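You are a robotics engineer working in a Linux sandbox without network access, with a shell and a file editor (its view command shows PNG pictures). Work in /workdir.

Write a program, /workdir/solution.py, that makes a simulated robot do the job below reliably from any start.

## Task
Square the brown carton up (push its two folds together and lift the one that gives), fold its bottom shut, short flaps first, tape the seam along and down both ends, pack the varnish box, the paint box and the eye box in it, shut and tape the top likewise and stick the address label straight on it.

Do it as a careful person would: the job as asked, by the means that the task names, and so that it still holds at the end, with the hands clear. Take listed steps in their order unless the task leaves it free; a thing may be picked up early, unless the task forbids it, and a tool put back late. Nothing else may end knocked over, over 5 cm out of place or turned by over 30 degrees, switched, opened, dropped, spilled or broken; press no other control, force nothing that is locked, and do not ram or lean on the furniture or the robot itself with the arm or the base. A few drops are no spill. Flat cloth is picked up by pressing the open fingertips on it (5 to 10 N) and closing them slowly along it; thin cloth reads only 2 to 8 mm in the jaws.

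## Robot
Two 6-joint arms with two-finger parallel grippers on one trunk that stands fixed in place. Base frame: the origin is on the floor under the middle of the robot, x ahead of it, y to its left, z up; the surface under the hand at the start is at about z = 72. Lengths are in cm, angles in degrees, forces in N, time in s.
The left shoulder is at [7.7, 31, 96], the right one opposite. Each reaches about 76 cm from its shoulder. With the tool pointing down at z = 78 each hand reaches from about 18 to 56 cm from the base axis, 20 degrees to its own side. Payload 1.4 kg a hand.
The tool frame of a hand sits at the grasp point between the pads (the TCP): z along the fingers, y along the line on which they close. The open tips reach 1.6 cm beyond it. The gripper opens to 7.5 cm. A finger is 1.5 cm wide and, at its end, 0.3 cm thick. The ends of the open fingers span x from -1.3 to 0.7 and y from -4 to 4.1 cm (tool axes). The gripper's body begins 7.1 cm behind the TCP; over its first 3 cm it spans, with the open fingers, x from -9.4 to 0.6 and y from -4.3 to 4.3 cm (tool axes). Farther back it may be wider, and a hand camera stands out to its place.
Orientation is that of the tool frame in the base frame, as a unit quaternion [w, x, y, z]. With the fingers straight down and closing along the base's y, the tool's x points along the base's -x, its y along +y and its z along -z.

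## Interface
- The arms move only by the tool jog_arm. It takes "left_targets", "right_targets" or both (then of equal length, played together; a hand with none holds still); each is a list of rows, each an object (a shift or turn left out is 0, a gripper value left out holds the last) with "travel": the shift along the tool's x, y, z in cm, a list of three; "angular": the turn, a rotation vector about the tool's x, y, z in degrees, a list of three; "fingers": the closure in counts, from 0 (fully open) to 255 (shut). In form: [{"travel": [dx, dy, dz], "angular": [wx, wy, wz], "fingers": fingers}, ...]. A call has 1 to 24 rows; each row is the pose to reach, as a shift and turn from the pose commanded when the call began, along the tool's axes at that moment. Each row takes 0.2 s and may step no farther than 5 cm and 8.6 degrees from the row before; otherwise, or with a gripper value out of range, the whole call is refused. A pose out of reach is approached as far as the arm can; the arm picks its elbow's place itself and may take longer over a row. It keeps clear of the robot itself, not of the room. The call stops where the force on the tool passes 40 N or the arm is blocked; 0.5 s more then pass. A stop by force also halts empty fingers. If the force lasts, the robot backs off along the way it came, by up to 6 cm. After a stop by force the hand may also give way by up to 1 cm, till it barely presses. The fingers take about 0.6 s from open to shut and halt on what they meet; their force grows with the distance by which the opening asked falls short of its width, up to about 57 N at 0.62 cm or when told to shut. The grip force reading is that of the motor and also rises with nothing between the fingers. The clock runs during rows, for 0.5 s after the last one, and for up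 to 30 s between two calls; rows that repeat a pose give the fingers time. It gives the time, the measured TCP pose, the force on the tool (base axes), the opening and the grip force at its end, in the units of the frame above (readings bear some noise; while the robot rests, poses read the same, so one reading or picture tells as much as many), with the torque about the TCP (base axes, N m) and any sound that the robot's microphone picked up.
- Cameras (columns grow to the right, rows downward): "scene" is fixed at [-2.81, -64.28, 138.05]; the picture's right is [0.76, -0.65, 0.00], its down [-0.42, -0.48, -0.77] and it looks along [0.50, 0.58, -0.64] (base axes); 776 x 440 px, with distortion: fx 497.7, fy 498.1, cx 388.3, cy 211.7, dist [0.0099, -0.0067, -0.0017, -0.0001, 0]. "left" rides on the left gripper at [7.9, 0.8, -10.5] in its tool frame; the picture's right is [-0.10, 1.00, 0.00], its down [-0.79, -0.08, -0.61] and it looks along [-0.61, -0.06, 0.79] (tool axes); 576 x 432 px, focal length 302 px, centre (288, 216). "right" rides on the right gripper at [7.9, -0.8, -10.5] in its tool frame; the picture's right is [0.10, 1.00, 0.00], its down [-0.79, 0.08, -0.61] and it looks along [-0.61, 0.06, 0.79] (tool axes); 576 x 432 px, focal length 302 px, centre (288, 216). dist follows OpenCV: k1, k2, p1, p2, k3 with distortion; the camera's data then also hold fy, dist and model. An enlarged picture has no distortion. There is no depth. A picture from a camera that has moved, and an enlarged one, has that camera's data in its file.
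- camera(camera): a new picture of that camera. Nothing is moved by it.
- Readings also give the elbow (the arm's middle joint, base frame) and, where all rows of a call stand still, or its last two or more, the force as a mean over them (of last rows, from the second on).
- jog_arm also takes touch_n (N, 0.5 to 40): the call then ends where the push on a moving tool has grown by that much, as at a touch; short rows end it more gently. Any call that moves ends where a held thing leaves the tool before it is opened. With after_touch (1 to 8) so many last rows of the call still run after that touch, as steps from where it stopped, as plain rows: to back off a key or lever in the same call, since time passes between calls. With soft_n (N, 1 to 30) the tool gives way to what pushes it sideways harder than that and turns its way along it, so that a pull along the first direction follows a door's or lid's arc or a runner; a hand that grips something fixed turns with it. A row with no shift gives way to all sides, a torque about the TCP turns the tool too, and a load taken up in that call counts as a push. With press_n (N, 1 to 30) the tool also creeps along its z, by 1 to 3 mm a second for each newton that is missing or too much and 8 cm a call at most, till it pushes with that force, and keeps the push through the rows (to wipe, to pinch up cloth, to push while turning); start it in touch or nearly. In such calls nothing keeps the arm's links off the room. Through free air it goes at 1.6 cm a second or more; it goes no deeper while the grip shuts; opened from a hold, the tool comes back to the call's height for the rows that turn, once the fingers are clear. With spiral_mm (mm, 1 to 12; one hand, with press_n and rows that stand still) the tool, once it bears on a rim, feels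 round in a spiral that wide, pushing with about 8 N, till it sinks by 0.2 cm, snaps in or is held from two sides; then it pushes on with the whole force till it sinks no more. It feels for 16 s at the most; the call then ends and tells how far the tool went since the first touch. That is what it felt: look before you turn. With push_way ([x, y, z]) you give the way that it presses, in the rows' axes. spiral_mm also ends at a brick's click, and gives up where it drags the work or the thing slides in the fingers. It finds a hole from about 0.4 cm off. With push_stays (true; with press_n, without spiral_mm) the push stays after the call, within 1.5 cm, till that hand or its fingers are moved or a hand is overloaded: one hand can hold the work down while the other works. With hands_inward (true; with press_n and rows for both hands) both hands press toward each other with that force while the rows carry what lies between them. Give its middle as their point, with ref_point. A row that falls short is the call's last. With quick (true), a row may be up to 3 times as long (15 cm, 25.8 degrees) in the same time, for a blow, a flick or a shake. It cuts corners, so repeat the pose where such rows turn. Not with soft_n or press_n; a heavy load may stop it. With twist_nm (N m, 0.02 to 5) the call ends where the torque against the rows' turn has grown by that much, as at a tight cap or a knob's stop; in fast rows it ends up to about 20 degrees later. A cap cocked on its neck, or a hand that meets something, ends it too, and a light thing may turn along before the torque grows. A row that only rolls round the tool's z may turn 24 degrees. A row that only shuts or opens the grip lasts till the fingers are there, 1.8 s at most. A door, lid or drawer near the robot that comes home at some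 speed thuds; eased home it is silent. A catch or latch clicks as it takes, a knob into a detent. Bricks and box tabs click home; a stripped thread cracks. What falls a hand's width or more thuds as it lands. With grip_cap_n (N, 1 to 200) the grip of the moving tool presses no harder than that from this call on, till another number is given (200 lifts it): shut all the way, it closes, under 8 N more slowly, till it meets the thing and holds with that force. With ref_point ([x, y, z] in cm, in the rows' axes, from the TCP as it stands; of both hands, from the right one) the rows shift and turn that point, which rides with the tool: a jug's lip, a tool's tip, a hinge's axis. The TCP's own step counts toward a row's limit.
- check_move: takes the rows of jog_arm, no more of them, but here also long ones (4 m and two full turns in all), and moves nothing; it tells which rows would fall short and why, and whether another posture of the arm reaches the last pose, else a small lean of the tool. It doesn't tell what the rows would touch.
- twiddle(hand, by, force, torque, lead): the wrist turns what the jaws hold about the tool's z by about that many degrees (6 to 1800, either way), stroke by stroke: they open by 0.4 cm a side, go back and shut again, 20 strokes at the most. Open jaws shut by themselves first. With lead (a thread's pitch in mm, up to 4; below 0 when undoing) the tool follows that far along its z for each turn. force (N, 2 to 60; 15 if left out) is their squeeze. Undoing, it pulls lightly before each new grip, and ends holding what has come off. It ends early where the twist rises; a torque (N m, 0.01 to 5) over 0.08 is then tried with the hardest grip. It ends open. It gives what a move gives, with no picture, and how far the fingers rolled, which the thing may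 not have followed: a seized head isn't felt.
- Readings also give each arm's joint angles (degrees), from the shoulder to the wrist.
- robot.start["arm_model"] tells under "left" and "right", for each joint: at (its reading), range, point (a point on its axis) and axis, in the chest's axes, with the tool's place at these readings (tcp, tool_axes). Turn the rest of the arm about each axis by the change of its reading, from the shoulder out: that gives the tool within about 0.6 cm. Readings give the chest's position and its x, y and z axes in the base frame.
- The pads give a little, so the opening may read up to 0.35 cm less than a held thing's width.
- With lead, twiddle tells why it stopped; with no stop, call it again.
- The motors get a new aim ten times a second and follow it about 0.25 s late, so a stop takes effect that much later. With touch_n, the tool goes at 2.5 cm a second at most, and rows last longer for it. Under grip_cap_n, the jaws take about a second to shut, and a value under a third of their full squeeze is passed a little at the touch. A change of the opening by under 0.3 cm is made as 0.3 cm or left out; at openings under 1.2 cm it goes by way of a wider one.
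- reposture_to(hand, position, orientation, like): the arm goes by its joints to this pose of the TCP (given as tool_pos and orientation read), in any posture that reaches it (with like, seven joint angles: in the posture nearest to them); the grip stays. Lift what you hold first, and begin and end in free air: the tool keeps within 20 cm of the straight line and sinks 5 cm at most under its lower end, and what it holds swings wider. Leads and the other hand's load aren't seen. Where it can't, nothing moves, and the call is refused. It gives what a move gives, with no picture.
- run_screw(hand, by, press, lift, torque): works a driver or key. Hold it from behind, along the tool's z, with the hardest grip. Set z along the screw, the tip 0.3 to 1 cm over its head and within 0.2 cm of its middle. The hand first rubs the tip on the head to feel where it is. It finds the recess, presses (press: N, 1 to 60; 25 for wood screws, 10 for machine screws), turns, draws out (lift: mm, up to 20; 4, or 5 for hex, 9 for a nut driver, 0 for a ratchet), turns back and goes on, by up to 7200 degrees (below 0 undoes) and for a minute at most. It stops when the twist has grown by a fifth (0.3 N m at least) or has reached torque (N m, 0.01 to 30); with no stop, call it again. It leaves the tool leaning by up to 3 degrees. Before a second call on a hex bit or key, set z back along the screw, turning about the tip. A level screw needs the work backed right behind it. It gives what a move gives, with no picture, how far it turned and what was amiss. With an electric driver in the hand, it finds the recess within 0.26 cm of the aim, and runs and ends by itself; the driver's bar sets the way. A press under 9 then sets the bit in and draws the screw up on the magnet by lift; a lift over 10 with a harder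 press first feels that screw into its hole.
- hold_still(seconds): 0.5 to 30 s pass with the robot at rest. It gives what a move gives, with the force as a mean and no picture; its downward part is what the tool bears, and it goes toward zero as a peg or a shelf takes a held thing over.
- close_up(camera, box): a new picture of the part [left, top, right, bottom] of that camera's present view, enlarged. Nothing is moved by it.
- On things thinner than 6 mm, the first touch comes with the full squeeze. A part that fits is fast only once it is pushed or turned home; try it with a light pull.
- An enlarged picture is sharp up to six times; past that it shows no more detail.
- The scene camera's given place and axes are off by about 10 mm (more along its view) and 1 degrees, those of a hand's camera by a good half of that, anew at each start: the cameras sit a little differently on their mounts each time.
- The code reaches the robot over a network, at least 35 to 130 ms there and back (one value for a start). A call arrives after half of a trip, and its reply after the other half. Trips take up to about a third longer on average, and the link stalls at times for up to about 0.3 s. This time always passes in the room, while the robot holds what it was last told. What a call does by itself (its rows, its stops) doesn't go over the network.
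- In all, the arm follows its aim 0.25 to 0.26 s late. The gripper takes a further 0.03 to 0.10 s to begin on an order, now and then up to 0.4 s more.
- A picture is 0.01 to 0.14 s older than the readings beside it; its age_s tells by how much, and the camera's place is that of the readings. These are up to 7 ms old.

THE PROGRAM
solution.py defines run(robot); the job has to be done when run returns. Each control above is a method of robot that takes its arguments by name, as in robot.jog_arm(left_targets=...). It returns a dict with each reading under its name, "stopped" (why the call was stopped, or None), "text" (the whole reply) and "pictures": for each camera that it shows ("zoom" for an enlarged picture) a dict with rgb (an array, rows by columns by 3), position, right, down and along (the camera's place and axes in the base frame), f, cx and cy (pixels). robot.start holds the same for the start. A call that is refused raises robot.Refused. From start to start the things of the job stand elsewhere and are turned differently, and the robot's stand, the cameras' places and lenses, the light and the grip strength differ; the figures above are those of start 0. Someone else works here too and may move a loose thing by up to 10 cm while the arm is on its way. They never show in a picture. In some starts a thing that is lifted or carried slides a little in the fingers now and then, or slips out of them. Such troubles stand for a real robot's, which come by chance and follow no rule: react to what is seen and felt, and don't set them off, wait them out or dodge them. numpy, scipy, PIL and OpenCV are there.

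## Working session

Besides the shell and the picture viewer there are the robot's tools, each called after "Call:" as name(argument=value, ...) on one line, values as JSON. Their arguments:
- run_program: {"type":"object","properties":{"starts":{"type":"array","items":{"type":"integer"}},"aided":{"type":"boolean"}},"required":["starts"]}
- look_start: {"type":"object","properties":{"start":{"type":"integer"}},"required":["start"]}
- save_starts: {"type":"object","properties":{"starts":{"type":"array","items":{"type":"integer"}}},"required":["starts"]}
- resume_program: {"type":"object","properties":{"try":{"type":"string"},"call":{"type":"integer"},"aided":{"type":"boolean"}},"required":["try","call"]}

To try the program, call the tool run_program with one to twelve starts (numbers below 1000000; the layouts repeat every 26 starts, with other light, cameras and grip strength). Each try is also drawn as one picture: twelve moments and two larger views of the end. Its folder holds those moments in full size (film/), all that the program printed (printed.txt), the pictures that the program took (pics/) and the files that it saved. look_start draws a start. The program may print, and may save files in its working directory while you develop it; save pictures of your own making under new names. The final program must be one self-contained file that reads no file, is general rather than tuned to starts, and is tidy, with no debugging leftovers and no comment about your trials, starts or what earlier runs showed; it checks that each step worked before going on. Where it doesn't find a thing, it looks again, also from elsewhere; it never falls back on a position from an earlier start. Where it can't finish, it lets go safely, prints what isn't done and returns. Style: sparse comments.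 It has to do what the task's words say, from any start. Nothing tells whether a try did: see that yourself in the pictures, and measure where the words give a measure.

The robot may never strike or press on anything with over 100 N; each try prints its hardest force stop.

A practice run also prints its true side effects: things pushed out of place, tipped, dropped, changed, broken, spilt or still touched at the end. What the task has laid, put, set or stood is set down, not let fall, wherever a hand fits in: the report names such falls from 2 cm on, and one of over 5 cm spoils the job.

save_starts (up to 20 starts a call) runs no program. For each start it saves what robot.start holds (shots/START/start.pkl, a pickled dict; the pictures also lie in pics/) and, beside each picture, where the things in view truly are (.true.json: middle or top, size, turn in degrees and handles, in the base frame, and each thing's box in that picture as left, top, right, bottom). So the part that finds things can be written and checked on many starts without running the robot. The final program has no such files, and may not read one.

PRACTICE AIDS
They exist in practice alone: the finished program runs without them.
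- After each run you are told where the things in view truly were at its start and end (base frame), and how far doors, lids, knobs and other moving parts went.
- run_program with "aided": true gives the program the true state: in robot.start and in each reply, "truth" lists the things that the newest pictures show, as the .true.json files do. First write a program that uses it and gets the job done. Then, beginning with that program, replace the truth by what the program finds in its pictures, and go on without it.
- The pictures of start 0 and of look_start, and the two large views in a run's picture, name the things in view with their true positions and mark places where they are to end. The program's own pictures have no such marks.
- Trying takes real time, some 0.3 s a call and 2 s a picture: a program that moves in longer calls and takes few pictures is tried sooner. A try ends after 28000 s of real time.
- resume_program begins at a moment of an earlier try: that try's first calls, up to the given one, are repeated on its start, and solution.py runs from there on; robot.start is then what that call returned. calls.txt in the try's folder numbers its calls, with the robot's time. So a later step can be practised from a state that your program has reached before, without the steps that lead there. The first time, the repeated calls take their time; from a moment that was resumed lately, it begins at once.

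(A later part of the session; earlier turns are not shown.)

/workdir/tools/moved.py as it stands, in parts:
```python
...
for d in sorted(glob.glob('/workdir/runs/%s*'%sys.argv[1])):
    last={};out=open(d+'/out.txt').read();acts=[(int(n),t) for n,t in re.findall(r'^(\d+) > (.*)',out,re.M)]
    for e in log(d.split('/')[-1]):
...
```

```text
truly, parts that move: brown carton left bottom flap turns from 90 (shut) to 0 (open) degrees: 0 at the start, 0 to 109.5 on the way, 89.7 at the end; brown carton front bottom flap turns from 90 (shut) to 0 (open) degrees: 0 at the start, -1.1 to 90.3 on the way, 90 at the end; brown carton left wall turns from 90 (shut) to 0 (open) degrees: 2 at the start, 2 to 135 on the way, 89.8 at the end; brown carton back bottom flap turns from 90 (shut) to 0 (open) degrees: 0 at the start, -0.7 to 90.3 on the way, 90 at the end; brown carton back wall turns from 90 (shut) to 0 (open) degrees: 178 at the start, 45 to 178 on the way, 90.2 at the end; brown carton right bottom flap turns from 90 (shut) to 0 (open) degrees: -0 at the start, -0 to 109.1 on the way, 89.7 at the end; brown carton left top flap turns from 90 (shut) to 0 (open) degrees: 0 at the start, -1.6 to 103.2 on the way, 89.9 at the end; brown carton right wall turns from 90 (shut) to 0 (open) degrees: 2 at the start, 2 to 135 on the way, 89.8 at the end

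start 118: the program ran to its end; ended at 800 s after 502 calls; force stops 1, the hardest at 40 N; side effects: none; picture: runs/088_start118/film.png
truly, at the start (base frame, cm): brown carton middle [39.7, -0.2, 72.2], turned -98.0 degrees; varnish box middle [27.3, 18.0, 74.1], turned -90.0 degrees; brown carton inside top [35.3, 0.4, 79.8], turned -98.0 degrees; paint box middle [35.8, 18.0, 73.6], turned -90.0 degrees; eye box middle [38.3, 27.7, 73.4], turned -127.0 degrees; address label middle [50.3, 22.0, 79.5], turned -90.0 degrees; brown carton back bottom flap middle [28.8, -13.9, 73.1], turned to 0.0 degrees (shut 90.0, open 0.0); brown carton front bottom flap middle [30.9, 1.0, 72.2], turned to 0.0 degrees (shut 90.0, open 0.0); brown carton back wall middle [37.6, -15.1, 73.1], turned to 178.0 degrees (shut 90.0, open 0.0); brown carton left bottom flap middle [31.7, 3.9, 72.8], turned to 0.0 degrees (shut 90.0, open 0.0); brown carton left wall middle [40.1, 2.7, 72.8], turned to 2.0 degrees (shut 90.0, open 0.0); brown carton right bottom flap middle [28.8, -16.9, 72.4], turned to -0.0 degrees (shut 90.0, open 0.0); brown carton right wall middle [37.2, -18.1, 72.4], turned to 2.0 degrees (shut 90.0, open 0.0); brown carton back top flap middle [46.4, -16.3, 73.1], turned to 0.0 degrees (shut 90.0, open 0.0); brown carton front top flap middle [48.5, -1.5, 72.2], turned to 0.0 degrees (shut 90.0, open 0.0); brown carton left top flap middle [48.5, 1.6, 72.8], turned to 0.0 degrees (shut 90.0, open 0.0)
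truly, at the end (base frame, cm): brown carton middle [41.8, 1.0, 72.2], turned -94.0 degrees; varnish box middle [25.5, 27.8, 74.1], turned -121.0 degrees; brown carton inside top [37.4, 1.3, 79.8], turned -94.0 degrees; paint box middle [45.4, 37.6, 73.6], turned -60.0 degrees; eye box middle [38.3, 27.7, 73.4], turned -127.0 degrees; address label middle [50.3, 22.0, 79.5], turned -90.0 degrees; brown carton back wall middle [40.9, -14.0, 73.1], turned to 178.0 degrees (shut 90.0, open 0.0); brown carton right wall middle [40.7, -17.0, 72.4], turned to 2.0 degrees (shut 90.0, open 0.0); brown carton left wall middle [42.0, 4.0, 72.8], turned to 2.0 degrees (shut 90.0, open 0.0); brown carton right bottom flap middle [32.2, -16.4, 72.4], turned to -0.0 degrees (shut 90.0, open 0.0); brown carton back bottom flap middle [32.0, -13.4, 73.1], turned to 0.3 degrees (shut 90.0, open 0.0); brown carton front bottom flap middle [33.0, 1.6, 72.2], turned to 0.1 degrees (shut 90.0, open 0.0); brown carton right top flap middle [49.2, -17.5, 72.4], turned to 0.0 degrees (shut 90.0, open 0.0); brown carton back top flap middle [49.7, -14.5, 73.1], turned to 0.3 degrees (shut 90.0, open 0.0); brown carton left bottom flap middle [33.6, 4.6, 72.8], turned to 0.1 degrees (shut 90.0, open 0.0); brown carton front top flap middle [50.7, 0.4, 72.2], turned to 0.0 degrees (shut 90.0, open 0.0)
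truly, parts that move: brown carton back bottom flap turns from 90 (shut) to 0 (open) degrees: 0 at the start, 0 to 0.3 on the way, 0.3 at the end; brown carton front bottom flap turns from 90 (shut) to 0 (open) degrees: 0 at the start, 0 to 0.2 on the way, 0.1 at the end; brown carton back wall turns from 90 (shut) to 0 (open) degrees: 178 at the start, 178 to 178 on the way, 178 at the end; brown carton left bottom flap turns from 90 (shut) to 0 (open) degrees: 0 at the start, 0 to 0.1 on the way, 0.1 at the end; brown carton left wall turns from 90 (shut) to 0 (open) degrees: 2 at the start, 2 to 2 on the way, 2 at the end; brown carton right bottom flap turns from 90 (shut) to 0 (open) degrees: -0 at the start, -0 to 0.1 on the way, -0 at the end; brown carton right wall turns from 90 (shut) to 0 (open) degrees: 2 at the start, 2 to 2 on the way, 2 at the end; brown carton back top flap turns from 90 (shut) to 0 (open) degrees: 0 at the start, 0 to 0.3 on the way, 0.3 at the end

start 119: the program ran to its end; ended at 1535 s after 839 calls; force stops 0; side effects: none; picture: runs/088_start119/film.png
truly, at the start (base frame, cm): brown carton middle [46.9, -17.4, 72.2], turned -89.0 degrees; varnish box middle [40.9, 2.4, 74.1], turned -89.0 degrees; brown carton inside top [42.4, -17.5, 79.8], turned -89.0 degrees; paint box middle [55.0, 10.5, 73.6], turned 170.0 degrees; eye box middle [44.9, 22.5, 73.4], turned -134.0 degrees; address label middle [67.8, 10.3, 79.5], turned -119.0 degrees; gift tray middle [35.3, 60.0, 73.7], turned -90.0 degrees; brown carton left bottom flap middle [38.4, -14.6, 72.8], turned to 0.0 degrees (shut 90.0, open 0.0); brown carton front bottom flap middle [38.0, -17.6, 72.2], turned to 0.0 degrees (shut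 90.0, open 0.0); brown carton left wall middle [46.9, -14.4, 72.8], turned to 2.0 degrees (shut 90.0, open 0.0); brown carton back bottom flap middle [38.3, -32.6, 73.1], turned to 0.0 degrees (shut 90.0, open 0.0); brown carton back wall middle [47.1, -32.4, 73.1], turned to 178.0 degrees (shut 90.0, open 0.0); brown carton left top flap middle [55.3, -14.3, 72.8], turned to 0.0 degrees (shut 90.0, open 0.0); folded yellow t-shirt middle [56.5, 59.5, 75.0], turned -89.0 degrees; brown carton front top flap middle [55.8, -17.3, 72.2], turned to 0.0 degrees (shut 90.0, open 0.0); folded blue t-shirt middle [55.7, 59.9, 73.0], turned -91.0 degrees
truly, at the end (base frame, cm): brown carton middle [49.9, -13.0, 77.2], turned -99.0 degrees; address label middle [39.3, -11.6, 82.5], turned 171.0 degrees; brown carton right top flap middle [41.2, -18.6, 81.9], turned to 89.9 degrees (shut 90.0, open 0.0); brown carton right wall middle [40.7, -22.4, 77.2], turned to 89.6 degrees (shut 90.0, open 0.0); gift tray middle [35.3, 60.0, 73.7], turned -90.0 degrees; brown carton back top flap middle [38.5, -11.3, 82.3], turned to 90.2 degrees (shut 90.0, open 0.0); brown carton back wall middle [34.7, -10.7, 77.2], turned to 90.4 degrees (shut 90.0, open 0.0); brown carton front top flap middle [46.1, -12.4, 82.3], turned to 90.2 degrees (shut 90.0, open 0.0)
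truly, parts that move: brown carton left bottom flap turns from 90 (shut) to 0 (open) degrees: 0 at the start, 0 to 118.9 on the way, 89.7 at the end; brown carton front bottom flap turns from 90 (shut) to 0 (open) degrees: 0 at the start, -1.3 to 90.3 on the way, 90 at the end; brown carton left wall turns from 90 (shut) to 0 (open) degrees: 2 at the start, 2 to 135 on the way, 89.6 at the end; brown carton back bottom flap turns from 90 (shut) to 0 (open) degrees: 0 at the start, -1 to 90.3 on the way, 90 at the end; brown carton back wall turns from 90 (shut) to 0 (open) degrees: 178 at the start, 45 to 178 on the way, 90.4 at the end; brown carton left top flap turns from 90 (shut) to 0 (open) degrees: 0 at the start, -0.5 to 107.7 on the way, 89.9 at the end; brown carton front top flap turns from 90 (shut) to 0 (open) degrees: 0 at the start, -2.9 to 90.3 on the way, 90.2 at the end; brown carton back top flap turns from 90 (shut) to 0 (open) degrees: 0 at the start, -1.6 to 90.3 on the way, 90.2 at the end

start 123: the program ran to its end; ended at 1667 s after 930 calls; force stops 0; side effects: none; picture: runs/088_start123/film.png
truly, at the start (base frame, cm): varnish box middle [45.2, 23.3, 74.1], turned -121.0 degrees; brown carton inside top [38.8, -10.5, 79.8], turned -83.0 degrees; paint box middle [43.2, 9.4, 73.6], turned 11.0 degrees; eye box middle [33.2, 12.4, 73.4], turned 169.0 degrees; address label middle [60.2, 12.8, 79.5], turned -55.0 degrees; gift tray middle [30.3, 65.0, 73.7], turned -90.0 degrees; brown carton front bottom flap middle [34.5, -11.0, 72.2], turned to 0.0 degrees (shut 90.0, open 0.0); brown carton left bottom flap middle [34.5, -8.0, 72.8], turned to 0.0 degrees (shut 90.0, open 0.0); brown carton back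 bottom flap middle [36.4, -25.9, 73.1], turned to 0.0 degrees (shut 90.0, open 0.0); brown carton left wall middle [42.9, -6.9, 72.8], turned to 2.0 degrees (shut 90.0, open 0.0); brown carton right bottom flap middle [37.1, -28.8, 72.4], turned to -0.0 degrees (shut 90.0, open 0.0); folded yellow t-shirt middle [51.5, 64.5, 75.0], turned -89.0 degrees; brown carton back wall middle [45.2, -24.8, 73.1], turned to 178.0 degrees (shut 90.0, open 0.0); folded blue t-shirt middle [50.7, 64.9, 73.0], turned -91.0 degrees; brown carton right wall middle [45.6, -27.8, 72.4], turned to 2.0 degrees (shut 90.0, open 0.0); brown carton left top flap middle [51.3, -5.8, 72.8], turned to 0.0 degrees (shut 90.0, open 0.0)
truly, at the end (base frame, cm): brown carton middle [52.6, -13.9, 77.2], turned -48.0 degrees; varnish box middle [50.5, -16.2, 74.9], turned 130.0 degrees; eye box middle [46.2, -22.8, 77.3], turned 133.0 degrees; address label middle [60.2, 12.8, 79.5], turned -55.0 degrees; brown carton back top flap middle [43.0, -22.6, 85.3], turned to 39.3 degrees (shut 90.0, open 0.0); brown carton left top flap middle [42.3, -13.9, 82.2], turned to 86.4 degrees (shut 90.0, open 0.0); brown carton front top flap middle [50.7, -15.6, 85.1], turned to 42.8 degrees (shut 90.0, open 0.0); brown carton left wall middle [39.8, -11.1, 77.2], turned to 89.7 degrees (shut 90.0, open 0.0); brown carton right top flap middle [51.5, -24.2, 82.2], turned to 86.1 degrees (shut 90.0, open 0.0); brown carton back wall middle [41.2, -24.2, 77.3], turned to 90.3 degrees (shut 90.0, open 0.0); label feeder middle [62.4, 14.3, 75.7], turned -55.0 degrees; brown carton right wall middle [54.1, -27.0, 77.2], turned to 89.7 degrees (shut 90.0, open 0.0); brown carton front bottom flap middle [49.8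, -16.4, 72.2], turned to 89.9 degrees (shut 90.0, open 0.0); brown carton right bottom flap middle [51.5, -24.2, 72.6], turned to 89.7 degrees (shut 90.0, open 0.0); leaflet middle [76.8, -20.9, 85.3], turned -96.0 degrees
truly, parts that move: brown carton front bottom flap turns from 90 (shut) to 0 (open) degrees: 0 at the start, -1 to 90.3 on the way, 89.9 at the end; brown carton left bottom flap turns from 90 (shut) to 0 (open) degrees: 0 at the start, 0 to 117 on the way, 89.7 at the end; brown carton back bottom flap turns from 90 (shut) to 0 (open) degrees: 0 at the start, -0.4 to 90.3 on the way, 89.9 at the end; brown carton left wall turns from 90 (shut) to 0 (open) degrees: 2 at the start, 2 to 135 on the way, 89.7 at the end; brown carton right bottom flap turns from 90 (shut) to 0 (open) degrees: -0 at the start, -0 to 104.8 on the way, 89.7 at the end; brown carton back wall turns from 90 (shut) to 0 (open) degrees: 178 at the start, 45 to 178 on the way, 90.3 at the end; brown carton right wall turns from 90 (shut) to 0 (open) degrees: 2 at the start, 2 to 135 on the way, 89.7 at the end; brown carton left top flap turns from 90 (shut) to 0 (open) degrees: 0 at the start, 0 to 103.3 on the way, 86.4 at the end

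start 125: the program ran to its end; ended at 1470 s after 796 calls; force stops 0; side effects: none; picture: runs/088_start125/film.png
truly, at the start (base frame, cm): brown carton middle [38.8, -9.5, 72.2], turned -90.0 degrees; varnish box middle [43.4, 30.1, 74.1], turned -133.0 degrees; brown carton inside top [34.3, -9.5, 79.8], turned -90.0 degrees; paint box middle [47.1, 6.2, 73.6], turned 173.0 degrees; eye box middle [28.7, 28.7, 73.4], turned 164.0 degrees; address label middle [50.3, 17.0, 79.5], turned -90.0 degrees; brown carton left bottom flap middle [30.3, -6.5, 72.8], turned to 0.0 degrees (shut 90.0, open 0.0); brown carton front bottom flap middle [29.9, -9.5, 72.2], turned to 0.0 degrees (shut 90.0, open 0.0); brown carton left wall middle [38.8, -6.5, 72.8], turned to 2.0 degrees (shut 90.0, open 0.0); brown carton left top flap middle [47.3, -6.5, 72.8], turned to 0.0 degrees (shut 90.0, open 0.0); brown carton front top flap middle [47.7, -9.5, 72.2], turned to 0.0 degrees (shut 90.0, open 0.0); brown carton back bottom flap middle [29.9, -24.5, 73.1], turned to 0.0 degrees (shut 90.0, open 0.0); brown carton back wall middle [38.8, -24.5, 73.1], turned to 178.0 degrees (shut 90.0, open 0.0); brown carton right bottom flap middle [30.3, -27.5, 72.4], turned to -0.0 degrees (shut 90.0, open 0.0); label feeder middle [52.9, 17.0, 75.7], turned -90.0 degrees; brown carton right wall middle [38.8, -27.5, 72.4], turned to 2.0 degrees (shut 90.0, open 0.0)
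truly, at the end (base frame, cm): brown carton middle [47.8, -15.1, 77.2], turned -93.0 degrees; address label middle [37.0, -14.7, 82.5], turned 176.0 degrees; brown carton right top flap middle [39.8, -21.7, 81.9], turned to 89.9 degrees (shut 90.0, open 0.0); brown carton right wall middle [39.6, -25.5, 77.2], turned to 89.8 degrees (shut 90.0, open 0.0); red tape gun middle [41.0, -49.9, 74.9], turned 12.0 degrees; brown carton back top flap middle [36.3, -14.6, 82.3], turned to 90.2 degrees (shut 90.0, open 0.0); gift tray middle [20.3, 65.0, 73.7], turned -90.0 degrees; brown carton back wall middle [32.5, -14.5, 77.2], turned to 90.2 degrees (shut 90.0, open 0.0); brown carton front top flap middle [44.0, -14.9, 82.3], turned to 90.2 degrees (shut 90.0, open 0.0); folded yellow t-shirt middle [41.5, 64.6, 75.0], turned -89.0 degrees; folded blue t-shirt middle [40.7, 64.9, 73.0], turned -91.0 degrees
truly, parts that move: brown carton left bottom flap turns from 90 (shut) to 0 (open) degrees: 0 at the start, 0 to 109.7 on the way, 89.7 at the end; brown carton front bottom flap turns from 90 (shut) to 0 (open) degrees: 0 at the start, -2.6 to 90.3 on the way, 90 at the end; brown carton left wall turns from 90 (shut) to 0 (open) degrees: 2 at the start, 2 to 135 on the way, 89.7 at the end; brown carton left top flap turns from 90 (shut) to 0 (open) degrees: 0 at the start, -0.9 to 109.1 on the way, 89.9 at the end; brown carton front top flap turns from 90 (shut) to 0 (open) degrees: 0 at the start, -2.6 to 90.3 on the way, 90.2 at the end; brown carton back bottom flap turns from 90 (shut) to 0 (open) degrees: 0 at the start, -3.8 to 90.3 on the way, 90 at the end; brown carton back wall turns from 90 (shut) to 0 (open) degrees: 178 at the start, 45 to 178 on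 the way, 90.2 at the end; brown carton right bottom flap turns from 90 (shut) to 0 (open) degrees: -0 at the start, -0 to 107.4 on the way, 89.7 at the end

start 126: the program ran to its end; ended at 692 s after 380 calls; force stops 0; side effects: none; picture: runs/088_start126/film.png
truly, at the start (base frame, cm): brown carton middle [46.3, -10.1, 72.2], turned -88.0 degrees; varnish box middle [47.1, 16.2, 74.1], turned 124.0 degrees; brown carton inside top [41.9, -10.3, 79.8], turned -88.0 degrees; paint box middle [56.5, 15.9, 73.6], turned 98.0 degrees; eye box middle [48.8, 31.8, 73.4], turned -75.0 degrees; address label middle [66.5, 16.1, 79.5], turned -102.0 degrees; gift tray middle [30.3, 65.0, 73.7], turned -90.0 degrees; brown carton left bottom flap middle [37.7, -7.4, 72.8], turned to 0.0 degrees (shut 90.0, open 0.0); brown carton front bottom flap middle [37.5, -10.4, 72.2], turned to 0.0 degrees (shut 90.0, open 0.0); brown carton left wall middle [46.2, -7.1, 72.8], turned to 2.0 degrees (shut 90.0, open 0.0); brown carton back bottom flap middle [38.0, -25.4, 73.1], turned to 0.0 degrees (shut 90.0, open 0.0); folded yellow t-shirt middle [51.5, 64.5, 75.0], turned -89.0 degrees; folded blue t-shirt middle [50.7, 64.9, 73.0], turned -91.0 degrees; brown carton back wall middle [46.9, -25.1, 73.1], turned to 178.0 degrees (shut 90.0, open 0.0); brown carton left top flap middle [54.7, -6.8, 72.8], turned to 0.0 degrees (shut 90.0, open 0.0); brown carton front top flap middle [55.2, -9.8, 72.2], turned to 0.0 degrees (shut 90.0, open 0.0)
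truly, at the end (base frame, cm): brown carton middle [53.3, 2.9, 72.2], turned -107.0 degrees; varnish box middle [57.3, 35.6, 74.1], turned 120.0 degrees; brown carton inside top [49.0, 4.2, 79.8], turned -107.0 degrees; paint box middle [39.5, 37.2, 73.6], turned 91.0 degrees; eye box middle [48.8, 31.8, 73.4], turned -75.0 degrees; address label middle [66.6, 16.1, 79.5], turned -102.0 degrees; brown carton right top flap middle [56.2, -16.7, 72.4], turned to -0.1 degrees (shut 90.0, open 0.0); brown carton back top flap middle [57.5, -14.0, 73.1], turned to 0.5 degrees (shut 90.0, open 0.0); brown carton right wall middle [48.1, -14.3, 72.4], turned to 2.0 degrees (shut 90.0, open 0.0); brown carton left bottom flap middle [46.0, 8.3, 72.8], turned to 0.0 degrees (shut 90.0, open 0.0); brown carton back wall middle [48.9, -11.4, 73.1], turned to 178.0 degrees (shut 90.0, open 0.0); brown carton left wall middle [54.1, 5.8, 72.8], turned to 2.0 degrees (shut 90.0, open 0.0); brown carton front bottom flap middle [44.8, 5.5, 72.2], turned to 0.0 degrees (shut 90.0, open 0.0); label feeder middle [69.1, 15.6, 75.7], turned -102.0 degrees; brown carton left top flap middle [62.3, 3.4, 72.8], turned to 0.3 degrees (shut 90.0, open 0.0); brown carton back bottom flap middle [40.4, -8.8, 73.1], turned to 0.0 degrees (shut 90.0, open 0.0)
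truly, parts that move: brown carton left bottom flap turns from 90 (shut) to 0 (open) degrees: 0 at the start, 0 to 0 on the way, 0 at the end; brown carton front bottom flap turns from 90 (shut) to 0 (open) degrees: 0 at the start, 0 to 0 on the way, 0 at the end; brown carton left wall turns from 90 (shut) to 0 (open) degrees: 2 at the start, 2 to 2 on the way, 2 at the end; brown carton back bottom flap turns from 90 (shut) to 0 (open) degrees: 0 at the start, 0 to 0 on the way, 0 at the end; brown carton back wall turns from 90 (shut) to 0 (open) degrees: 178 at the start, 178 to 178 on the way, 178 at the end; brown carton left top flap turns from 90 (shut) to 0 (open) degrees: 0 at the start, -0.4 to 0.3 on the way, 0.3 at the end; brown carton front top flap turns from 90 (shut) to 0 (open) degrees: 0 at the start, 0 to 0.1 on the way, 0 at the end; brown carton back top flap turns from 90 (shut) to 0 (open) degrees: 0 at the start, 0 to 0.5 on the way, 0.5 at the end
```

```bash
cd /workdir; grep "TROUBLE\|HALT\|CRASH\|STOP\|bare\|rub\|label \|== end" runs/088*/out.txt | sed 's/runs\/088_start//; s/\/out.txt//' | cut -c1-260
```

```text
104:TROUBLE 343 the roller does not get over the end ['seal', 'tape', 'lay_tape', 'stroke', 'stroke']
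104:600 bare []
104:950 bare []
104:== label call 950 t 1815.0
104:971 seen label feeder True [381.46   0.65] err 0.3 0.0 yaw -0.5
104:  label [-0.26  0.95  1.58 15.79] 145.3666868688633 0.7211574739304348
104:  label [ 0.05 -0.49 -1.15  0.  ] 161.96704907803186 0.8118099470449245
104:   rub [-4.6  2.4  0. ] [-3.47  3.27  0.26]
104:   rub [-4.6  0.   0. ] [-3.86  2.35  0.27]
104:   rub [4.6 0.  0. ] [3.81 0.5  0.2 ]
104:   rub [ 4.6 -2.4  0. ] [ 4.33 -0.82  0.32]
104:   rub [-4.6 -2.4  0. ] [-3.62 -1.34  0.31]
104:== end call 1036 t 1972.0
108:STOP 63 row 1 (row 1: the arm would meet the robot's body; short by 0.8 cm and 1.0 degrees) ['shift', 'f', 'pick', 'line']
108:STOP 64 row 1 (row 1: the arm would meet the robot's body; short by 1.1 cm and 0.0 degrees) ['shift', 'f', 'pick', 'line']
108:STOP 65 row 1 (row 1: the arm would meet the robot's body; short by 0.8 cm and 1.0 degrees) ['shift', 'f', 'pick', 'line']
108:STOP 70 row 3 (row 3: the arm would meet the robot's body; short by 0.4 cm and 0.0 degrees) ['shift', 'f', 'pick', 'line']
108:STOP 76 row 1 (row 1: the arm would meet the robot's body; short by 0.8 cm and 0.0 degrees) ['shift', 'f', 'pick', 'line']
108:STOP 77 row 1 (row 1: the arm would meet the robot's body; short by 1.1 cm and 0.0 degrees) ['shift', 'f', 'pick', 'line']
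108:STOP 78 row 1 (row 1: the arm would meet the robot's body; short by 0.9 cm and 1.0 degrees) ['shift', 'f', 'pick', 'line']
108:392 bare []
108:757 bare []
108:== label call 757 t 1403.9
108:761 seen label feeder True [200.88   0.64] err 0.2 -0.1 yaw -0.3
108:  label [-0.57  0.2   0.21 15.01] 104.98035522090896 0.8946380007583637
108:  label [-0.33 -0.04 -1.24  0.  ] 150.14174021860146 0.8545430903608277
108:   rub [-4.6  2.4  0. ] [-2.93  3.03  0.06]
108:   rub [-4.6  0.   0. ] [-3.46  1.78  0.02]
108:   rub [4.6 0.  0. ] [ 4.59  0.31 -0.07]
108:   rub [ 4.6 -2.4  0. ] [ 4.82 -1.26 -0.03]
108:   rub [-4.6 -2.4  0. ] [-3.78 -1.85 -0.  ]
108:== end call 825 t 1516.6
109:431 bare []
109:770 bare []
109:== label call 770 t 1426.7
109:773 seen label feeder True [197.89   0.68] err -0.2 0.1 yaw -0.0
109:  label [ 0.37 -0.12 -0.16 13.34] 103.60141952880524 0.8830416087192299
109:  label [-0.41 -0.04  0.17  0.  ] 141.92848407904668 0.8909215804758558
109:   rub [-4.6  2.4  0. ] [-2.82  3.24 -0.06]
109:   rub [-4.6  0.   0. ] [-3.41  2.04 -0.02]
109:   rub [4.6 0.  0. ] [ 3.97  0.54 -0.1 ]
109:   rub [ 4.6 -2.4  0. ] [ 4.15 -0.74 -0.04]
109:   rub [-4.6 -2.4  0. ] [-3.19 -1.45 -0.08]
109:== end call 823 t 1516.3
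110:STOP 244 stopped in row 9 (right hand): the arm was blocked (hand on something outside); the commanded pose is now the measured one ['shut', 'f', 'trap_short_flaps', 'line']
110:STOP 248 stopped in row 2 (right hand): the force on the tool passed its limit at 40 N (the readings are from after the stop); the commande ['shut', 'f', 'trap_short_flaps', 'line']
110:STOP 308 stopped in row 2 (right hand): the force on the tool passed its limit at 40 N (the readings are from after the stop); the commande ['release', 'f', 'release', 'line']
110:414 bare []
110:STOP 497 stopped in row 5 (right hand): the force on the tool passed its limit at 111 N (the readings are from after the stop); the command ['pack_box', 'f', 'pick', 'line']
110:STOP 561 stopped in row 6 (left hand): the held thing left the tool; the commanded pose is now the measured one ['shift', 'f', 'pick', 'line']
110:TROUBLE 561 the eye box has slipped out of the fingers ['shift', 'pick', 'line', 'follow', 'check_hold']
110:STOP 803 stopped in row 5 (right hand): the held thing left the tool; the commanded pose is now the measured one ['views_of', 'bring', 'travel', 'travel']
110:TROUBLE 803 the right hand was stopped on its way ['look', 'views_of', 'bring', 'travel', 'travel']
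110:836 bare []
110:== label call 836 t 1528.4
110:839 seen label feeder True [194.4    0.67] err 0.0 -0.0 yaw 0.5
110:  label [-0.39  0.43  0.8  14.5 ] 143.18008961319168 0.7992790121446776
110:  label [ 0.17 -0.14 -1.07  0.  ] 139.09500112783434 0.8395863721837014
110:   rub [-4.6  2.4  0. ] [-3.26  2.96 -0.16]
110:   rub [-4.6  0.   0. ] [-3.76  1.4  -0.09]
110:   rub [4.6 0.  0. ] [ 4.37  0.07 -0.16]
110:   rub [ 4.6 -2.4  0. ] [ 4.55 -1.61 -0.11]
110:   rub [-4.6 -2.4  0. ] [-3.54 -2.14 -0.15]
110:== end call 905 t 1635.8
112:STOP 277 stopped in row 9 (right hand): the force on the tool passed its limit at 70 N (the readings are from after the stop); the commande ['shut', 'f', 'trap_short_flaps', 'line']
112:460 bare []
112:TROUBLE 560 the right hand cannot reach its work ['<module>', 'pack', 'pack_box', 'pick', 'choose']
112:852 bare []
112:== label call 852 t 1591.6
112:856 seen label feeder True [305.39   0.61] err -0.1 -0.2 yaw -0.6
112:  label [ 0.14  0.58  2.64 14.94] 80.87623780662001 0.7517147211154179
112:  label [ 0.12 -0.31 -0.18  0.  ] 160.42038990323363 0.834009925801447
112:   rub [-4.6  2.4  0. ] [-2.39  3.17 -0.23]
112:   rub [-4.6  0.   0. ] [-2.85  2.01 -0.13]
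112:   rub [4.6 0.  0. ] [ 4.56  0.43 -0.23]
112:   rub [ 4.6 -2.4  0. ] [ 4.73 -1.25 -0.18]
112:   rub [-4.6 -2.4  0. ] [-2.55 -1.96 -0.24]
112:== end call 905 t 1679.6
113:373 bare []
113:732 bare []
113:== label call 732 t 1390.4
113:737 seen label feeder True [410.07   0.58] err -0.1 -0.2 yaw -0.5
113:  label [-0.61  0.07 -0.37 14.74] 79.62119872508521 0.7037032303536773
113:  label [0.16 0.08 0.34 0.  ] 92.19624039579894 0.767427878273986
113:   rub [-4.6  2.4  0. ] [-3.06  3.3  -0.24]
113:   rub [-4.6  0.   0. ] [-3.63  1.91 -0.12]
113:   rub [4.6 0.  0. ] [ 4.46  0.28 -0.24]
113:   rub [ 4.6 -2.4  0. ] [ 4.53 -1.39 -0.13]
113:   rub [-4.6 -2.4  0. ] [-3.58 -1.65 -0.13]
113:== end call 801 t 1509.0
114:STOP 82 stopped in row 6 (left hand): the force on the tool passed its limit at 40 N (the readings are from after the stop); the commanded ['square_up', 'f', 'open_flat', 'line']
114:343 bare []
114:688 bare []
114:== label call 688 t 1295.1
114:691 seen label feeder True [223.22   0.53] err 0.3 0.0 yaw -0.6
114:  label [-0.28  1.54  6.96 16.35] 122.81175594669814 0.7655380397514961
114:  label [-0.1  -0.05 -1.73  0.  ] 144.88740963211856 0.8423274941627037
114:   rub [-4.6  2.4  0. ] [-2.65  3.24  0.05]
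114:   rub [-4.6  0.   0. ] [-3.37  2.13  0.12]
114:   rub [4.6 0.  0. ] [3.72 0.68 0.04]
114:   rub [ 4.6 -2.4  0. ] [ 4.11 -0.78  0.11]
114:   rub [-4.6 -2.4  0. ] [-2.99 -1.27  0.13]
114:== end call 754 t 1403.3
118:TROUBLE 138 the flat carton has been moved ['_run_module_as_main', '_run_code', '<module>', 'square_up', 'open_flat']
118:STOP 272 stopped in row 2 (left hand): the force on the tool passed its limit at 40 N (the readings are from after the stop); the commanded ['square_up', 'f', 'open_flat', 'line']
118:STOP 273 stopped in row 5 (left hand): the arm was blocked (hand on something outside); the commanded pose is now the measured one ['square_up', 'f', 'open_flat', 'line']
118:TROUBLE 286 the folds do not give ['_run_module_as_main', '_run_code', '<module>', 'square_up']
118:TROUBLE 362 the flat carton has been moved ['_run_module_as_main', '_run_code', '<module>', 'square_up', 'open_flat']
118:TROUBLE 502 the folds do not give ['_run_module_as_main', '_run_code', '<module>', 'square_up']
118:HALT Halt('the folds do not give') [('attempt', 2047), ('square_up', 1472)]
119:424 bare []
119:770 bare []
119:== label call 770 t 1425.9
119:773 seen label feeder True [414.97   0.54] err -0.0 -0.1 yaw 0.0
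119:  label [-0.55 -0.56 -0.16 15.64] 76.52888179930007 0.8937148268304365
119:  label [ 0.   -0.03 -0.38  0.  ] 88.1102717349254 0.8643172055584503
119:   rub [-4.6  2.4  0. ] [-3.4   3.01 -0.11]
119:   rub [-4.6  0.   0. ] [-3.91  1.65 -0.07]
119:   rub [4.6 0.  0. ] [ 4.1   0.31 -0.17]
119:   rub [ 4.6 -2.4  0. ] [ 4.45 -1.42 -0.13]
119:   rub [-4.6 -2.4  0. ] [-3.8  -1.94 -0.09]
119:== end call 839 t 1534.7
123:TROUBLE 333 the tape gun cannot be picked up ['<module>', 'seal', 'tape', 'lay_tape', 'pick']
123:497 bare []
123:STOP 777 stopped in row 1 (right hand): the held thing left the tool; the commanded pose is now the measured one ['tape', 'lay_tape', 'travel', 'travel']
123:TROUBLE 777 the tape gun has slipped out of the fingers ['lay_tape', 'travel', 'travel', 'follow', 'check_hold']
123:TROUBLE 830 the right hand cannot reach its work ['ready_gun', 'move_gun', 'shift', 'pick', 'choose']
123:TROUBLE 879 the right hand cannot reach its work ['ready_gun', 'move_gun', 'shift', 'pick', 'choose']
123:TROUBLE 930 the right hand cannot reach its work ['ready_gun', 'move_gun', 'shift', 'pick', 'choose']
123:HALT Halt('the right hand cannot reach its work') [('attempt', 2047), ('seal', 1778), ('tape', 1766), ('lay_tape', 1730), ('ready_gun', 1634), ('move_gun', 1624), ('shift', 1250), ('pick', 1209), ('choose', 473)]
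125:373 bare []
125:STOP 415 stopped in row 5 (left hand): the held thing left the tool; the commanded pose is now the measured one ['shift', 'f', 'pick', 'line']
125:TROUBLE 415 the varnish box has slipped out of the fingers ['shift', 'pick', 'line', 'follow', 'check_hold']
125:743 bare []
125:== label call 743 t 1377.2
125:746 seen label feeder True [283.87   0.49] err 0.1 -0.0 yaw 0.1
125:  label [-0.4   0.66  1.61 16.14] 139.47807707394762 0.7119206952679613
125:  label [-0.25 -0.05 -1.92  0.  ] 141.84418906164836 0.7766551758292992
125:   rub [-4.6  2.4  0. ] [-3.22  3.17 -0.07]
125:   rub [-4.6  0.   0. ] [-3.71  1.8   0.03]
125:   rub [4.6 0.  0. ] [ 4.21  0.37 -0.03]
125:   rub [ 4.6 -2.4  0. ] [ 4.43 -1.29  0.04]
125:   rub [-4.6 -2.4  0. ] [-3.68 -1.56 -0.01]
125:== end call 796 t 1470.0
126:TROUBLE 151 the flat carton has been moved ['_run_module_as_main', '_run_code', '<module>', 'square_up', 'open_flat']
126:TROUBLE 227 the flat carton has been moved ['_run_module_as_main', '_run_code', '<module>', 'square_up', 'open_flat']
126:TROUBLE 304 the flat carton has been moved ['_run_module_as_main', '_run_code', '<module>', 'square_up', 'open_flat']
126:TROUBLE 380 the flat carton has been moved ['_run_module_as_main', '_run_code', '<module>', 'square_up', 'open_flat']
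126:HALT Halt('the flat carton has been moved') [('attempt', 2047), ('square_up', 1469), ('open_flat', 1423)]
```

```bash
cd /workdir && sed -n 1,125p src/h_fold.py
```

```text
# ---------------------------------------------------- squaring and folding

# Each hand meets its fold with the corner of one fingertip, at the height that makes the right fold give.
FOLD_GAPS = dict(left=0.2, right=1.25)
FOLD_POINTS = {h: vec(0, -SIDE[h] * (FOLD_GAPS[h] / 2 + 0.3), 1.6) for h in HANDS}
FOLD_LEANS = {h: rot(X, lean) @ rot(Y, -3) @ DOWN for h, lean in dict(left=-26, right=29).items()}
FLANK = np.array([(0.6, 0.7, -3.4), (0.6, -0.7, -3.4), (-4.6, 0.7, -3.4), (-4.6, -0.7, -3.4)]) - END
HEEL, POINT = vec(-9.4, 0, -6.9), vec(-1.25, 0, 1.6)
PALM = (HEEL + POINT) / 2


def at_fold(hand, y, z):
    return tip_at(vec(-1, y, z), FOLD_LEANS[hand], FOLD_POINTS[hand])


def flanks(H, Rs):
    """The most and the least that the closed fingers' sides lean inward from a hinge frame's z."""
    local = FLANK @ np.swapaxes(H[:3, :3].T @ Rs, 1, 2)
    slopes = angle(local[..., 0], local[..., 2])
    return slopes.max(1), slopes.min(1)


def on_flap(H, R, flank, a, lift=0.0):
    """The pose in which the fingers bear on a flap that is folded by a."""
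    f = np.maximum(flank, a)
    back = np.interp(a, (0, 90, 110), (2.0, 2.3, 2.7))
    return tip_at(apply(H, FLAP * vec(sin(a), 0, cos(a)) - back * vec(sin(f), 0, cos(f)) + (0.4 + lift) * vec(-cos(f), 0, sin(f))), R, END)


OPENING_KEYS = dict(left=np.array([at_fold('left', *p) for p in ((20, 0.4), (17, 0.4), (20, 7))] + [*shifted(turn_keys('left')[:2], 6 * Y)]),
                    right=np.array([at_fold('right', *p) for p in ((-20.5, 7), (-20.5, 1), (-3, 15.5), (8, 11))] + [*shifted(turn_keys('right')[:2], 6 * Y)]))


class Folder(Mover):
    def folding_place(self):
        out, y, yaw, pitch = grid(np.arange(6.0), np.arange(-24.0, -1), np.arange(-12.0, 19, 3), (12, 18, 24))
        cost = (out / 2) ** 2 + ((y + 14) / 4) ** 2 + ((yaw - 3) / 8) ** 2 + ((pitch - 24) / 6) ** 2
        return self.station(max(39.5, self.edge + 8.5) + out, y, yaw, cost, 26, {h: turn_keys(h, pitch) for h in HANDS})

    def opening_place(self):
        """The nearest place where the flat carton can be opened by both hands."""
        now, fixed = self.flat.at, self.clutter(self.flat, *self.boxes)
        dx, dy, turn = grid(np.arange(-12, 7, 1.5), np.arange(-14, 21, 2), np.arange(-32, 33, 4))
        frames = shifted(now @ spin(Z, turn), vec(dx, dy, 0))
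        effort = norm(vec(dx, dy, turn / 3))
        gaps = self.flat.gaps(frames, fixed)
        cost = effort / 5 + (effort > 0) * (4 + OUT_OF_REACH * (gaps < 0.3)) + 4 * np.maximum(1.5 - gaps, 0) ** 2 + np.maximum(self.edge + 8 - frames[:, 0, 3], 0) ** 2
        return frames[best_path({h: frames[:, None] @ OPENING_KEYS[h] for h in HANDS}, cost, 1, fixed, margin=1.5)[0]]

    def look_at_flat(self):
        views = self.views_of(self.flat.at[:3, 3])
        if not self.flat.track(views) and not self.flat.find(views, self.ruled_out(self.flat)):
            self.search(self.flat)

    def open_flat(self, force):
        """Push the two folds together, lift the right one and take it over until the creases have yielded. True if it gave."""
        K, arms = self.flat.at, self.arms
        across = K[:3, 1]
        at = lambda left, right: dict(left=K @ at_fold('left', *left), right=K @ at_fold('right', *right))
        here = lambda: [apply(inv(K), arms[h].tip)[1:] for h in HANDS]
        squeeze = lambda f, down: dict(left=-f * across - (3 + f / 4) * Z, right=f * across - down * Z)
        for h in HANDS:
            arms[h].point = FOLD_POINTS[h]
        self.bring(at((20, 7), (-20.5, 7)), FOLD_GAPS)
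        if not self.flat.track([self.picture(c) for c in (*HANDS, 'scene')]) or apart(self.flat.at, K)[0] > 1.3:
            raise Halt('the flat carton has been moved')
        self.flat.at = K
        self.line(at((20, 2), (-20.5, 3)))
        self.line(at((20, -0.5), (-20.5, 0.1)), step=1, rest=1)
        left, right = here()
        self.line(at((16.5, left[1] - 0.6), (-16.5, right[1] - 0.5)), step=1, rest=1)
        left, right = here()
        self.line(at(left, right), squeeze(12, 2), rest=1)
        self.line(at(left, right + (0, 3)), squeeze(14, 0), step=0.7, rest=1)
        for f in range(16, force + 1, 2):
            self.line(at(left, right + (0, 3)), squeeze(f, 0), rest=1)
        left, crease = here()[0], vec(here()[1][0] + 15 * cos(17), right[1] - 0.5)
        radius = lambda a: 15 * vec(-cos(a), sin(a))
        for a, f in ((24, 14), (35, 10), (50, 8), (65, 6), (80, 5)):
            self.line(at(left, crease + radius(a)), squeeze(f, f * a / 70), step=1.5)
            if norm(here()[1] - crease - radius(a)) > 2.2:
                self.line({h: arm.at for h, arm in arms.items()})
                self.line({h: shifted(arm.aim, 4 * SIDE[h] * across + 3 * Z) for h, arm in arms.items()})
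                return False
        crease = here()[1] - radius(87)
        push = lambda a: dict(right=K[:3, 1:3] @ (0.2 * radius(a + 90) - 0.7 * radius(a)) if a < 115 else -9 * Z)
        self.line({'right': at(left, crease + radius(87))['right']}, push(87))
        self.line({'left': at(left + (2.5, 6), crease)['left']})
        x, y, _ = apply(K, vec(0, left[0] - 12.3, 0))
        self.carton, self.flat.at = Carton(x, y, heading(K[:3, 0]), lying=True), None
        self.park('left')
        for a in (100, 112, 124, 137):
            self.line({'right': at(left, crease + radius(a))['right']}, push(a), step=1.2)
        for a, out in ((115, 1.02), (98, 1.3)):
            self.line({'right': at(left, crease + out * radius(a))['right']}, step=1.5)
        self.carton = replace(self.carton, skew=-9)
        return True

    def square_up(self):
        self.fold_place = self.folding_place()
        for force in () if self.carton else (20, 24, 28):
            for _ in range(5):
                self.look_at_flat()
                goal = self.opening_place()
                zone = [block(blend(self.flat.at, goal, t) @ pose(vec(0, 3 * t, 0)), (26, 37 + 7 * t, 20)) for t in (0.3, 0.65, 1)]
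                zone += [block(flat(**self.fold_place), (30, 32, 20)), *swept('left', [*goal @ OPENING_KEYS['left'], *flat(**self.fold_place) @ turn_keys('left')])]
                if self.clear(zone):
                    continue
                if max(apart(goal, self.flat.at)) < 0.5:
                    break
                self.slide(self.flat, goal, {h: vec((0, -4), 11 * SIDE[h], 1) for h in HANDS[::-1]})
            if self.open_flat(force):
                break
        if not self.carton:
            raise Halt('the folds do not give')
        self.look()

    def stand_square(self):
        """Turn the carton bottom up, and leave it square enough for its flaps to fold."""
        place = self.fold_place
        for _ in range(6):
            c = self.carton
            if not c.lying and abs(c.skew) < 3.5 and apart(c.at, flat(**place))[0] < 4:
```

```bash
cd /workdir && cut -c1-200 runs/088_start118/out.txt | head -60; echo; cut -c1-200 runs/088_start126/out.txt | head -45
```

```text
== survey call 0 t 0
fl+0.93 le+0.43 la+0.50 la-0.25 ta+0.41 va+0.59 va--0.01 va--0.00 pa+0.60 pa--0.14 pa--0.01 ey+0.41 ey--0.00 ey--0.00
edge 21.0 42.0 flat(40,-8,-7)e0.4 leaf(71,-12,1)e0.7 labe(54,22,0)e0.2 tape(42,-45,10)e0.1 varn(28,18,91)e0.1 pain(37,18,90)e0.1 eye (39,28,54)e0.2
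== square call 52 t 95.6
57 seen flat carton True [2072.03    0.91] err -0.5 -0.7 yaw 0.3
  score 43 ['left', 'right'] ['square_up', 'opening_place'] 6 11 [-0.9  0.2  3.9  1.8  1.8] [4.5 0.4 5.4 5.4 1.8 1.8]
57 > pick left varnish box
60 seen varnish box True [59.66  0.67] err -0.3 -0.4 yaw -0.3
65 > release left [26. 28.]
69 > pick left paint box
72 seen paint box True [63.7   0.68] err -0.2 -0.4 yaw -0.6
77 > release left [46. 38.]
86 seen flat carton True [2098.81    0.91] err -0.7 -0.8 yaw -0.6
  score 43 ['left', 'right'] ['square_up', 'opening_place'] 6 9 [-0.9  0.4  4.   1.8  1.8] [4.5 0.3 5.4 5.4 1.8 1.8]
86 > slide flat carton [ 42.  -10.3] {'right': array([[  0., -11.,   1.],
       [ -4., -11.,   1.]]), 'left': array([[ 0., 11.,  1.],
       [-4., 11.,  1.]])}
99 seen flat carton True [2117.68    0.93] err -0.3 -0.3 yaw 0.2
  score 42 ['left', 'right'] ['square_up', 'opening_place'] 5 10 [-0.9 -0.2  3.7  1.8  1.8] [4.9 0.4 5.4 5.4 1.8 1.8]
99 > slide flat carton [42.  -9.7] {'right': array([[  0., -11.,   1.],
       [ -4., -11.,   1.]]), 'left': array([[ 0., 11.,  1.],
       [-4., 11.,  1.]])}
112 seen flat carton True [2110.14    0.93] err -0.4 -0.1 yaw 0.3
  score 42 ['left', 'right'] ['square_up', 'opening_place'] 5 10 [-0.9 -0.2  3.6  1.8  1.8] [5.  0.4 5.4 5.4 1.8 1.8]
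112 > slide flat carton [41.9 -9.6] {'right': array([[  0., -11.,   1.],
       [ -4., -11.,   1.]]), 'left': array([[ 0., 11.,  1.],
       [-4., 11.,  1.]])}
125 seen flat carton True [2107.1     0.93] err -0.4 -0.2 yaw 0.3
  score 42 ['left', 'right'] ['square_up', 'opening_place'] 5 10 [-0.9 -0.2  3.7  1.8  1.8] [4.9 0.4 5.4 5.4 1.8 1.8]
125 > slide flat carton [41.9 -9.6] {'right': array([[  0., -11.,   1.],
       [ -4., -11.,   1.]]), 'left': array([[ 0., 11.,  1.],
       [-4., 11.,  1.]])}
133 > open_flat 20
138 seen flat carton True [1246.6     0.92] err -0.6 0.6 yaw -1.7
TROUBLE 138 the flat carton has been moved ['_run_module_as_main', '_run_code', '<module>', 'square_up', 'open_flat']
149 seen flat carton True [2055.95    0.92] err -0.4 -0.4 yaw -0.8
  score 42 ['left', 'right'] ['square_up', 'opening_place'] 6 9 [-0.9  0.1  3.8  1.8  1.8] [4.8 0.4 5.4 5.4 1.8 1.8]
149 > slide flat carton [41.8 -9.9] {'right': array([[  0., -11.,   1.],
       [ -4., -11.,   1.]]), 'left': array([[ 0., 11.,  1.],
       [-4., 11.,  1.]])}
162 seen flat carton True [2113.12    0.92] err -0.4 -0.4 yaw -1.3
  score 41 ['left', 'right'] ['square_up', 'opening_place'] 7 8 [-0.9  0.2  3.8  1.8  1.8] [4.8 0.4 5.4 5.4 1.8 1.8]
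162 > slide flat carton [41.8 -9.9] {'right': array([[  0., -11.,   1.],
       [ -4., -11.,   1.]]), 'left': array([[ 0., 11.,  1.],
       [-4., 11.,  1.]])}
175 seen flat carton True [2088.34    0.93] err -0.5 -0.5 yaw -0.5
  score 42 ['left', 'right'] ['square_up', 'opening_place'] 6 9 [-0.9  0.2  3.9  1.8  1.8] [4.7 0.4 5.4 5.4 1.8 1.8]
175 > slide flat carton [ 41.7 -10. ] {'right': array([[  0., -11.,   1.],
       [ -4., -11.,   1.]]), 'left': array([[ 0., 11.,  1.],
       [-4., 11.,  1.]])}
188 seen flat carton True [2114.86    0.93] err -0.4 -0.3 yaw -0.1
  score 42 ['left', 'right'] ['square_up', 'opening_place'] 6 8 [-0.9  0.1  3.8  1.8  1.8] [4.9 0.4 5.4 5.4 1.8 1.8]
188 > slide flat carton [41.6 -9.8] {'right': array([[  0., -11.,   1.],
       [ -4., -11.,   1.]]), 'left': array([[ 0., 11.,  1.],
       [-4., 11.,  1.]])}
201 seen flat carton True [2114.39    0.92] err -0.5 -0.3 yaw 0.0
  score 42 ['left', 'right'] ['square_up', 'opening_place'] 5 7 [-0.9  0.1  3.8  1.8  1.8] [4.9 0.4 5.4 5.4 1.8 1.8]
201 > slide flat carton [41.4 -9.8] {'right': array([[  0., -11.,   1.],
       [ -4., -11.,   1.]]), 'left': array([[ 0., 11.,  1.],
       [-4., 11.,  1.]])}

== survey call 0 t 0
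fl+0.90 le+0.36 la+0.33 la-0.12 la--0.08 ta+0.27 va+0.72 va-0.00 va--0.00 pa+0.63 pa-0.00 pa-0.00 ey-0.00 ey--0.00 ey+0.46
edge 15.0 38.0 flat(31,-19,2)e0.4 leaf(63,-22,-18)e2.1 labe(54,13,-18)e0.7 tape(34,-54,15)e0.4 varn(33,15,-58)e0.1 pain(43,14,-83)e0.2 eye (36,30,-77)e0.5
== square call 52 t 94.5
  score 171 ['left', 'right'] ['folding_place', 'station'] 2 1 [-0.6 -1.3  5.4  5.4  0.  -0.9  2.1  1.5] [-2.6 -2.3  5.4  5.  -1.9 -1.5  3.4  2.2]
57 seen flat carton True [2180.56    0.92] err -0.1 -0.0 yaw 0.3
  score 308 ['left', 'right'] ['square_up', 'opening_place'] 17 8 [ 2.2  1.2  5.4 -2.3 -2.3] [5.4 4.6 5.4 5.4 1.6 1.5]
57 > pick left varnish box
60 seen varnish box True [86.12  0.78] err -0.0 -0.0 yaw -0.2
65 > release left [44. 34.]
69 > slide paint box [38.7 14.3] {'left': array([[ 0. ,  0. ,  3.2],
       [ 0. , -1. ,  3.2],
       [ 0. ,  1. ,  3.2]])}
77 > pick left paint box
80 seen paint box True [92.59  0.52] err -0.1 -0.1 yaw -1.4
84 seen paint box True [106.39   0.6 ] err -0.1 0.0 yaw 0.2
89 > release left [26. 36.]
98 seen flat carton True [2171.88    0.92] err -0.3 -0.1 yaw 2.6
  score 284 ['left', 'right'] ['square_up', 'opening_place'] 20 4 [2.2 1.4 5.4 0.5 1.4] [ 5.4  5.4  5.4  5.4 -0.8 -1.6]
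98 > slide flat carton [37.6 -1.1] {'right': array([[  0., -11.,   1.],
       [ -4., -11.,   1.]]), 'left': array([[ 0., 11.,  1.],
       [-4., 11.,  1.]])}
  score 19 ['left'] ['views_of', 'gaze'] 20 [2.3]
111 seen flat carton True [1729.88    0.89] err -0.4 -0.2 yaw -0.4
  score 266 ['left', 'right'] ['square_up', 'opening_place'] 17 7 [ 1.6  0.7  5.4 -1.  -1.1] [5.4 3.9 5.4 5.4 1.8 1.8]
111 > slide flat carton [38.3 -3.8] {'right': array([[  0., -11.,   1.],
       [ -4., -11.,   1.]]), 'left': array([[ 0., 11.,  1.],
       [-4., 11.,  1.]])}
125 seen flat carton True [1782.93    0.9 ] err -0.4 -0.3 yaw -0.0
  score 226 ['left', 'right'] ['square_up', 'opening_place'] 19 7 [1.  0.3 5.4 1.8 1.8] [5.4 4.6 5.4 5.4 1.8 1.3]
125 > slide flat carton [38.3 -3.5] {'right': array([[  0., -11.,   1.],
       [ -4., -11.,   1.]]), 'left': array([[ 0., 11.,  1.],
       [-4., 11.,  1.]])}
138 seen flat carton True [1776.09    0.89] err -0.4 -0.3 yaw 0.2
  score 234 ['left', 'right'] ['square_up', 'opening_place'] 21 4 [0.5 0.  5.3 1.8 1.8] [5.4 4.6 5.4 5.4 1.8 1.8]
138 > slide flat carton [38.7 -3.3] {'right': array([[  0., -11.,   1.],
       [ -4., -11.,   1.]]), 'left': array([[ 0., 11.,  1.],
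       [-4., 11.,  1.]])}
146 > open_flat 20
151 seen flat carton True [951.54   0.9 ] err -1.1 0.1 yaw 4.6
TROUBLE 151 the flat carton has been moved ['_run_module_as_main', '_run_code', '<module>', 'square_up', 'open_flat']
  score 171 ['left', 'right'] ['folding_place', 'station'] 2 1 [-0.6 -1.3  5.4  5.4  0.  -0.9  2.1  1.5] [-2.6 -2.3  5.4  5.  -1.9 -1.5  3.4  2.2]
162 seen flat carton True [2312.2     0.88] err -0.4 -0.5 yaw -0.5
  score 248 ['left', 'right'] ['square_up', 'opening_place'] 23 1 [ 0.2 -0.4  5.1  1.8  1.8] [5.4 4.7 5.4 5.4 1.8 1.8]
162 > slide flat carton [39.  -2.9] {'right': array([[  0., -11.,   1.],
```

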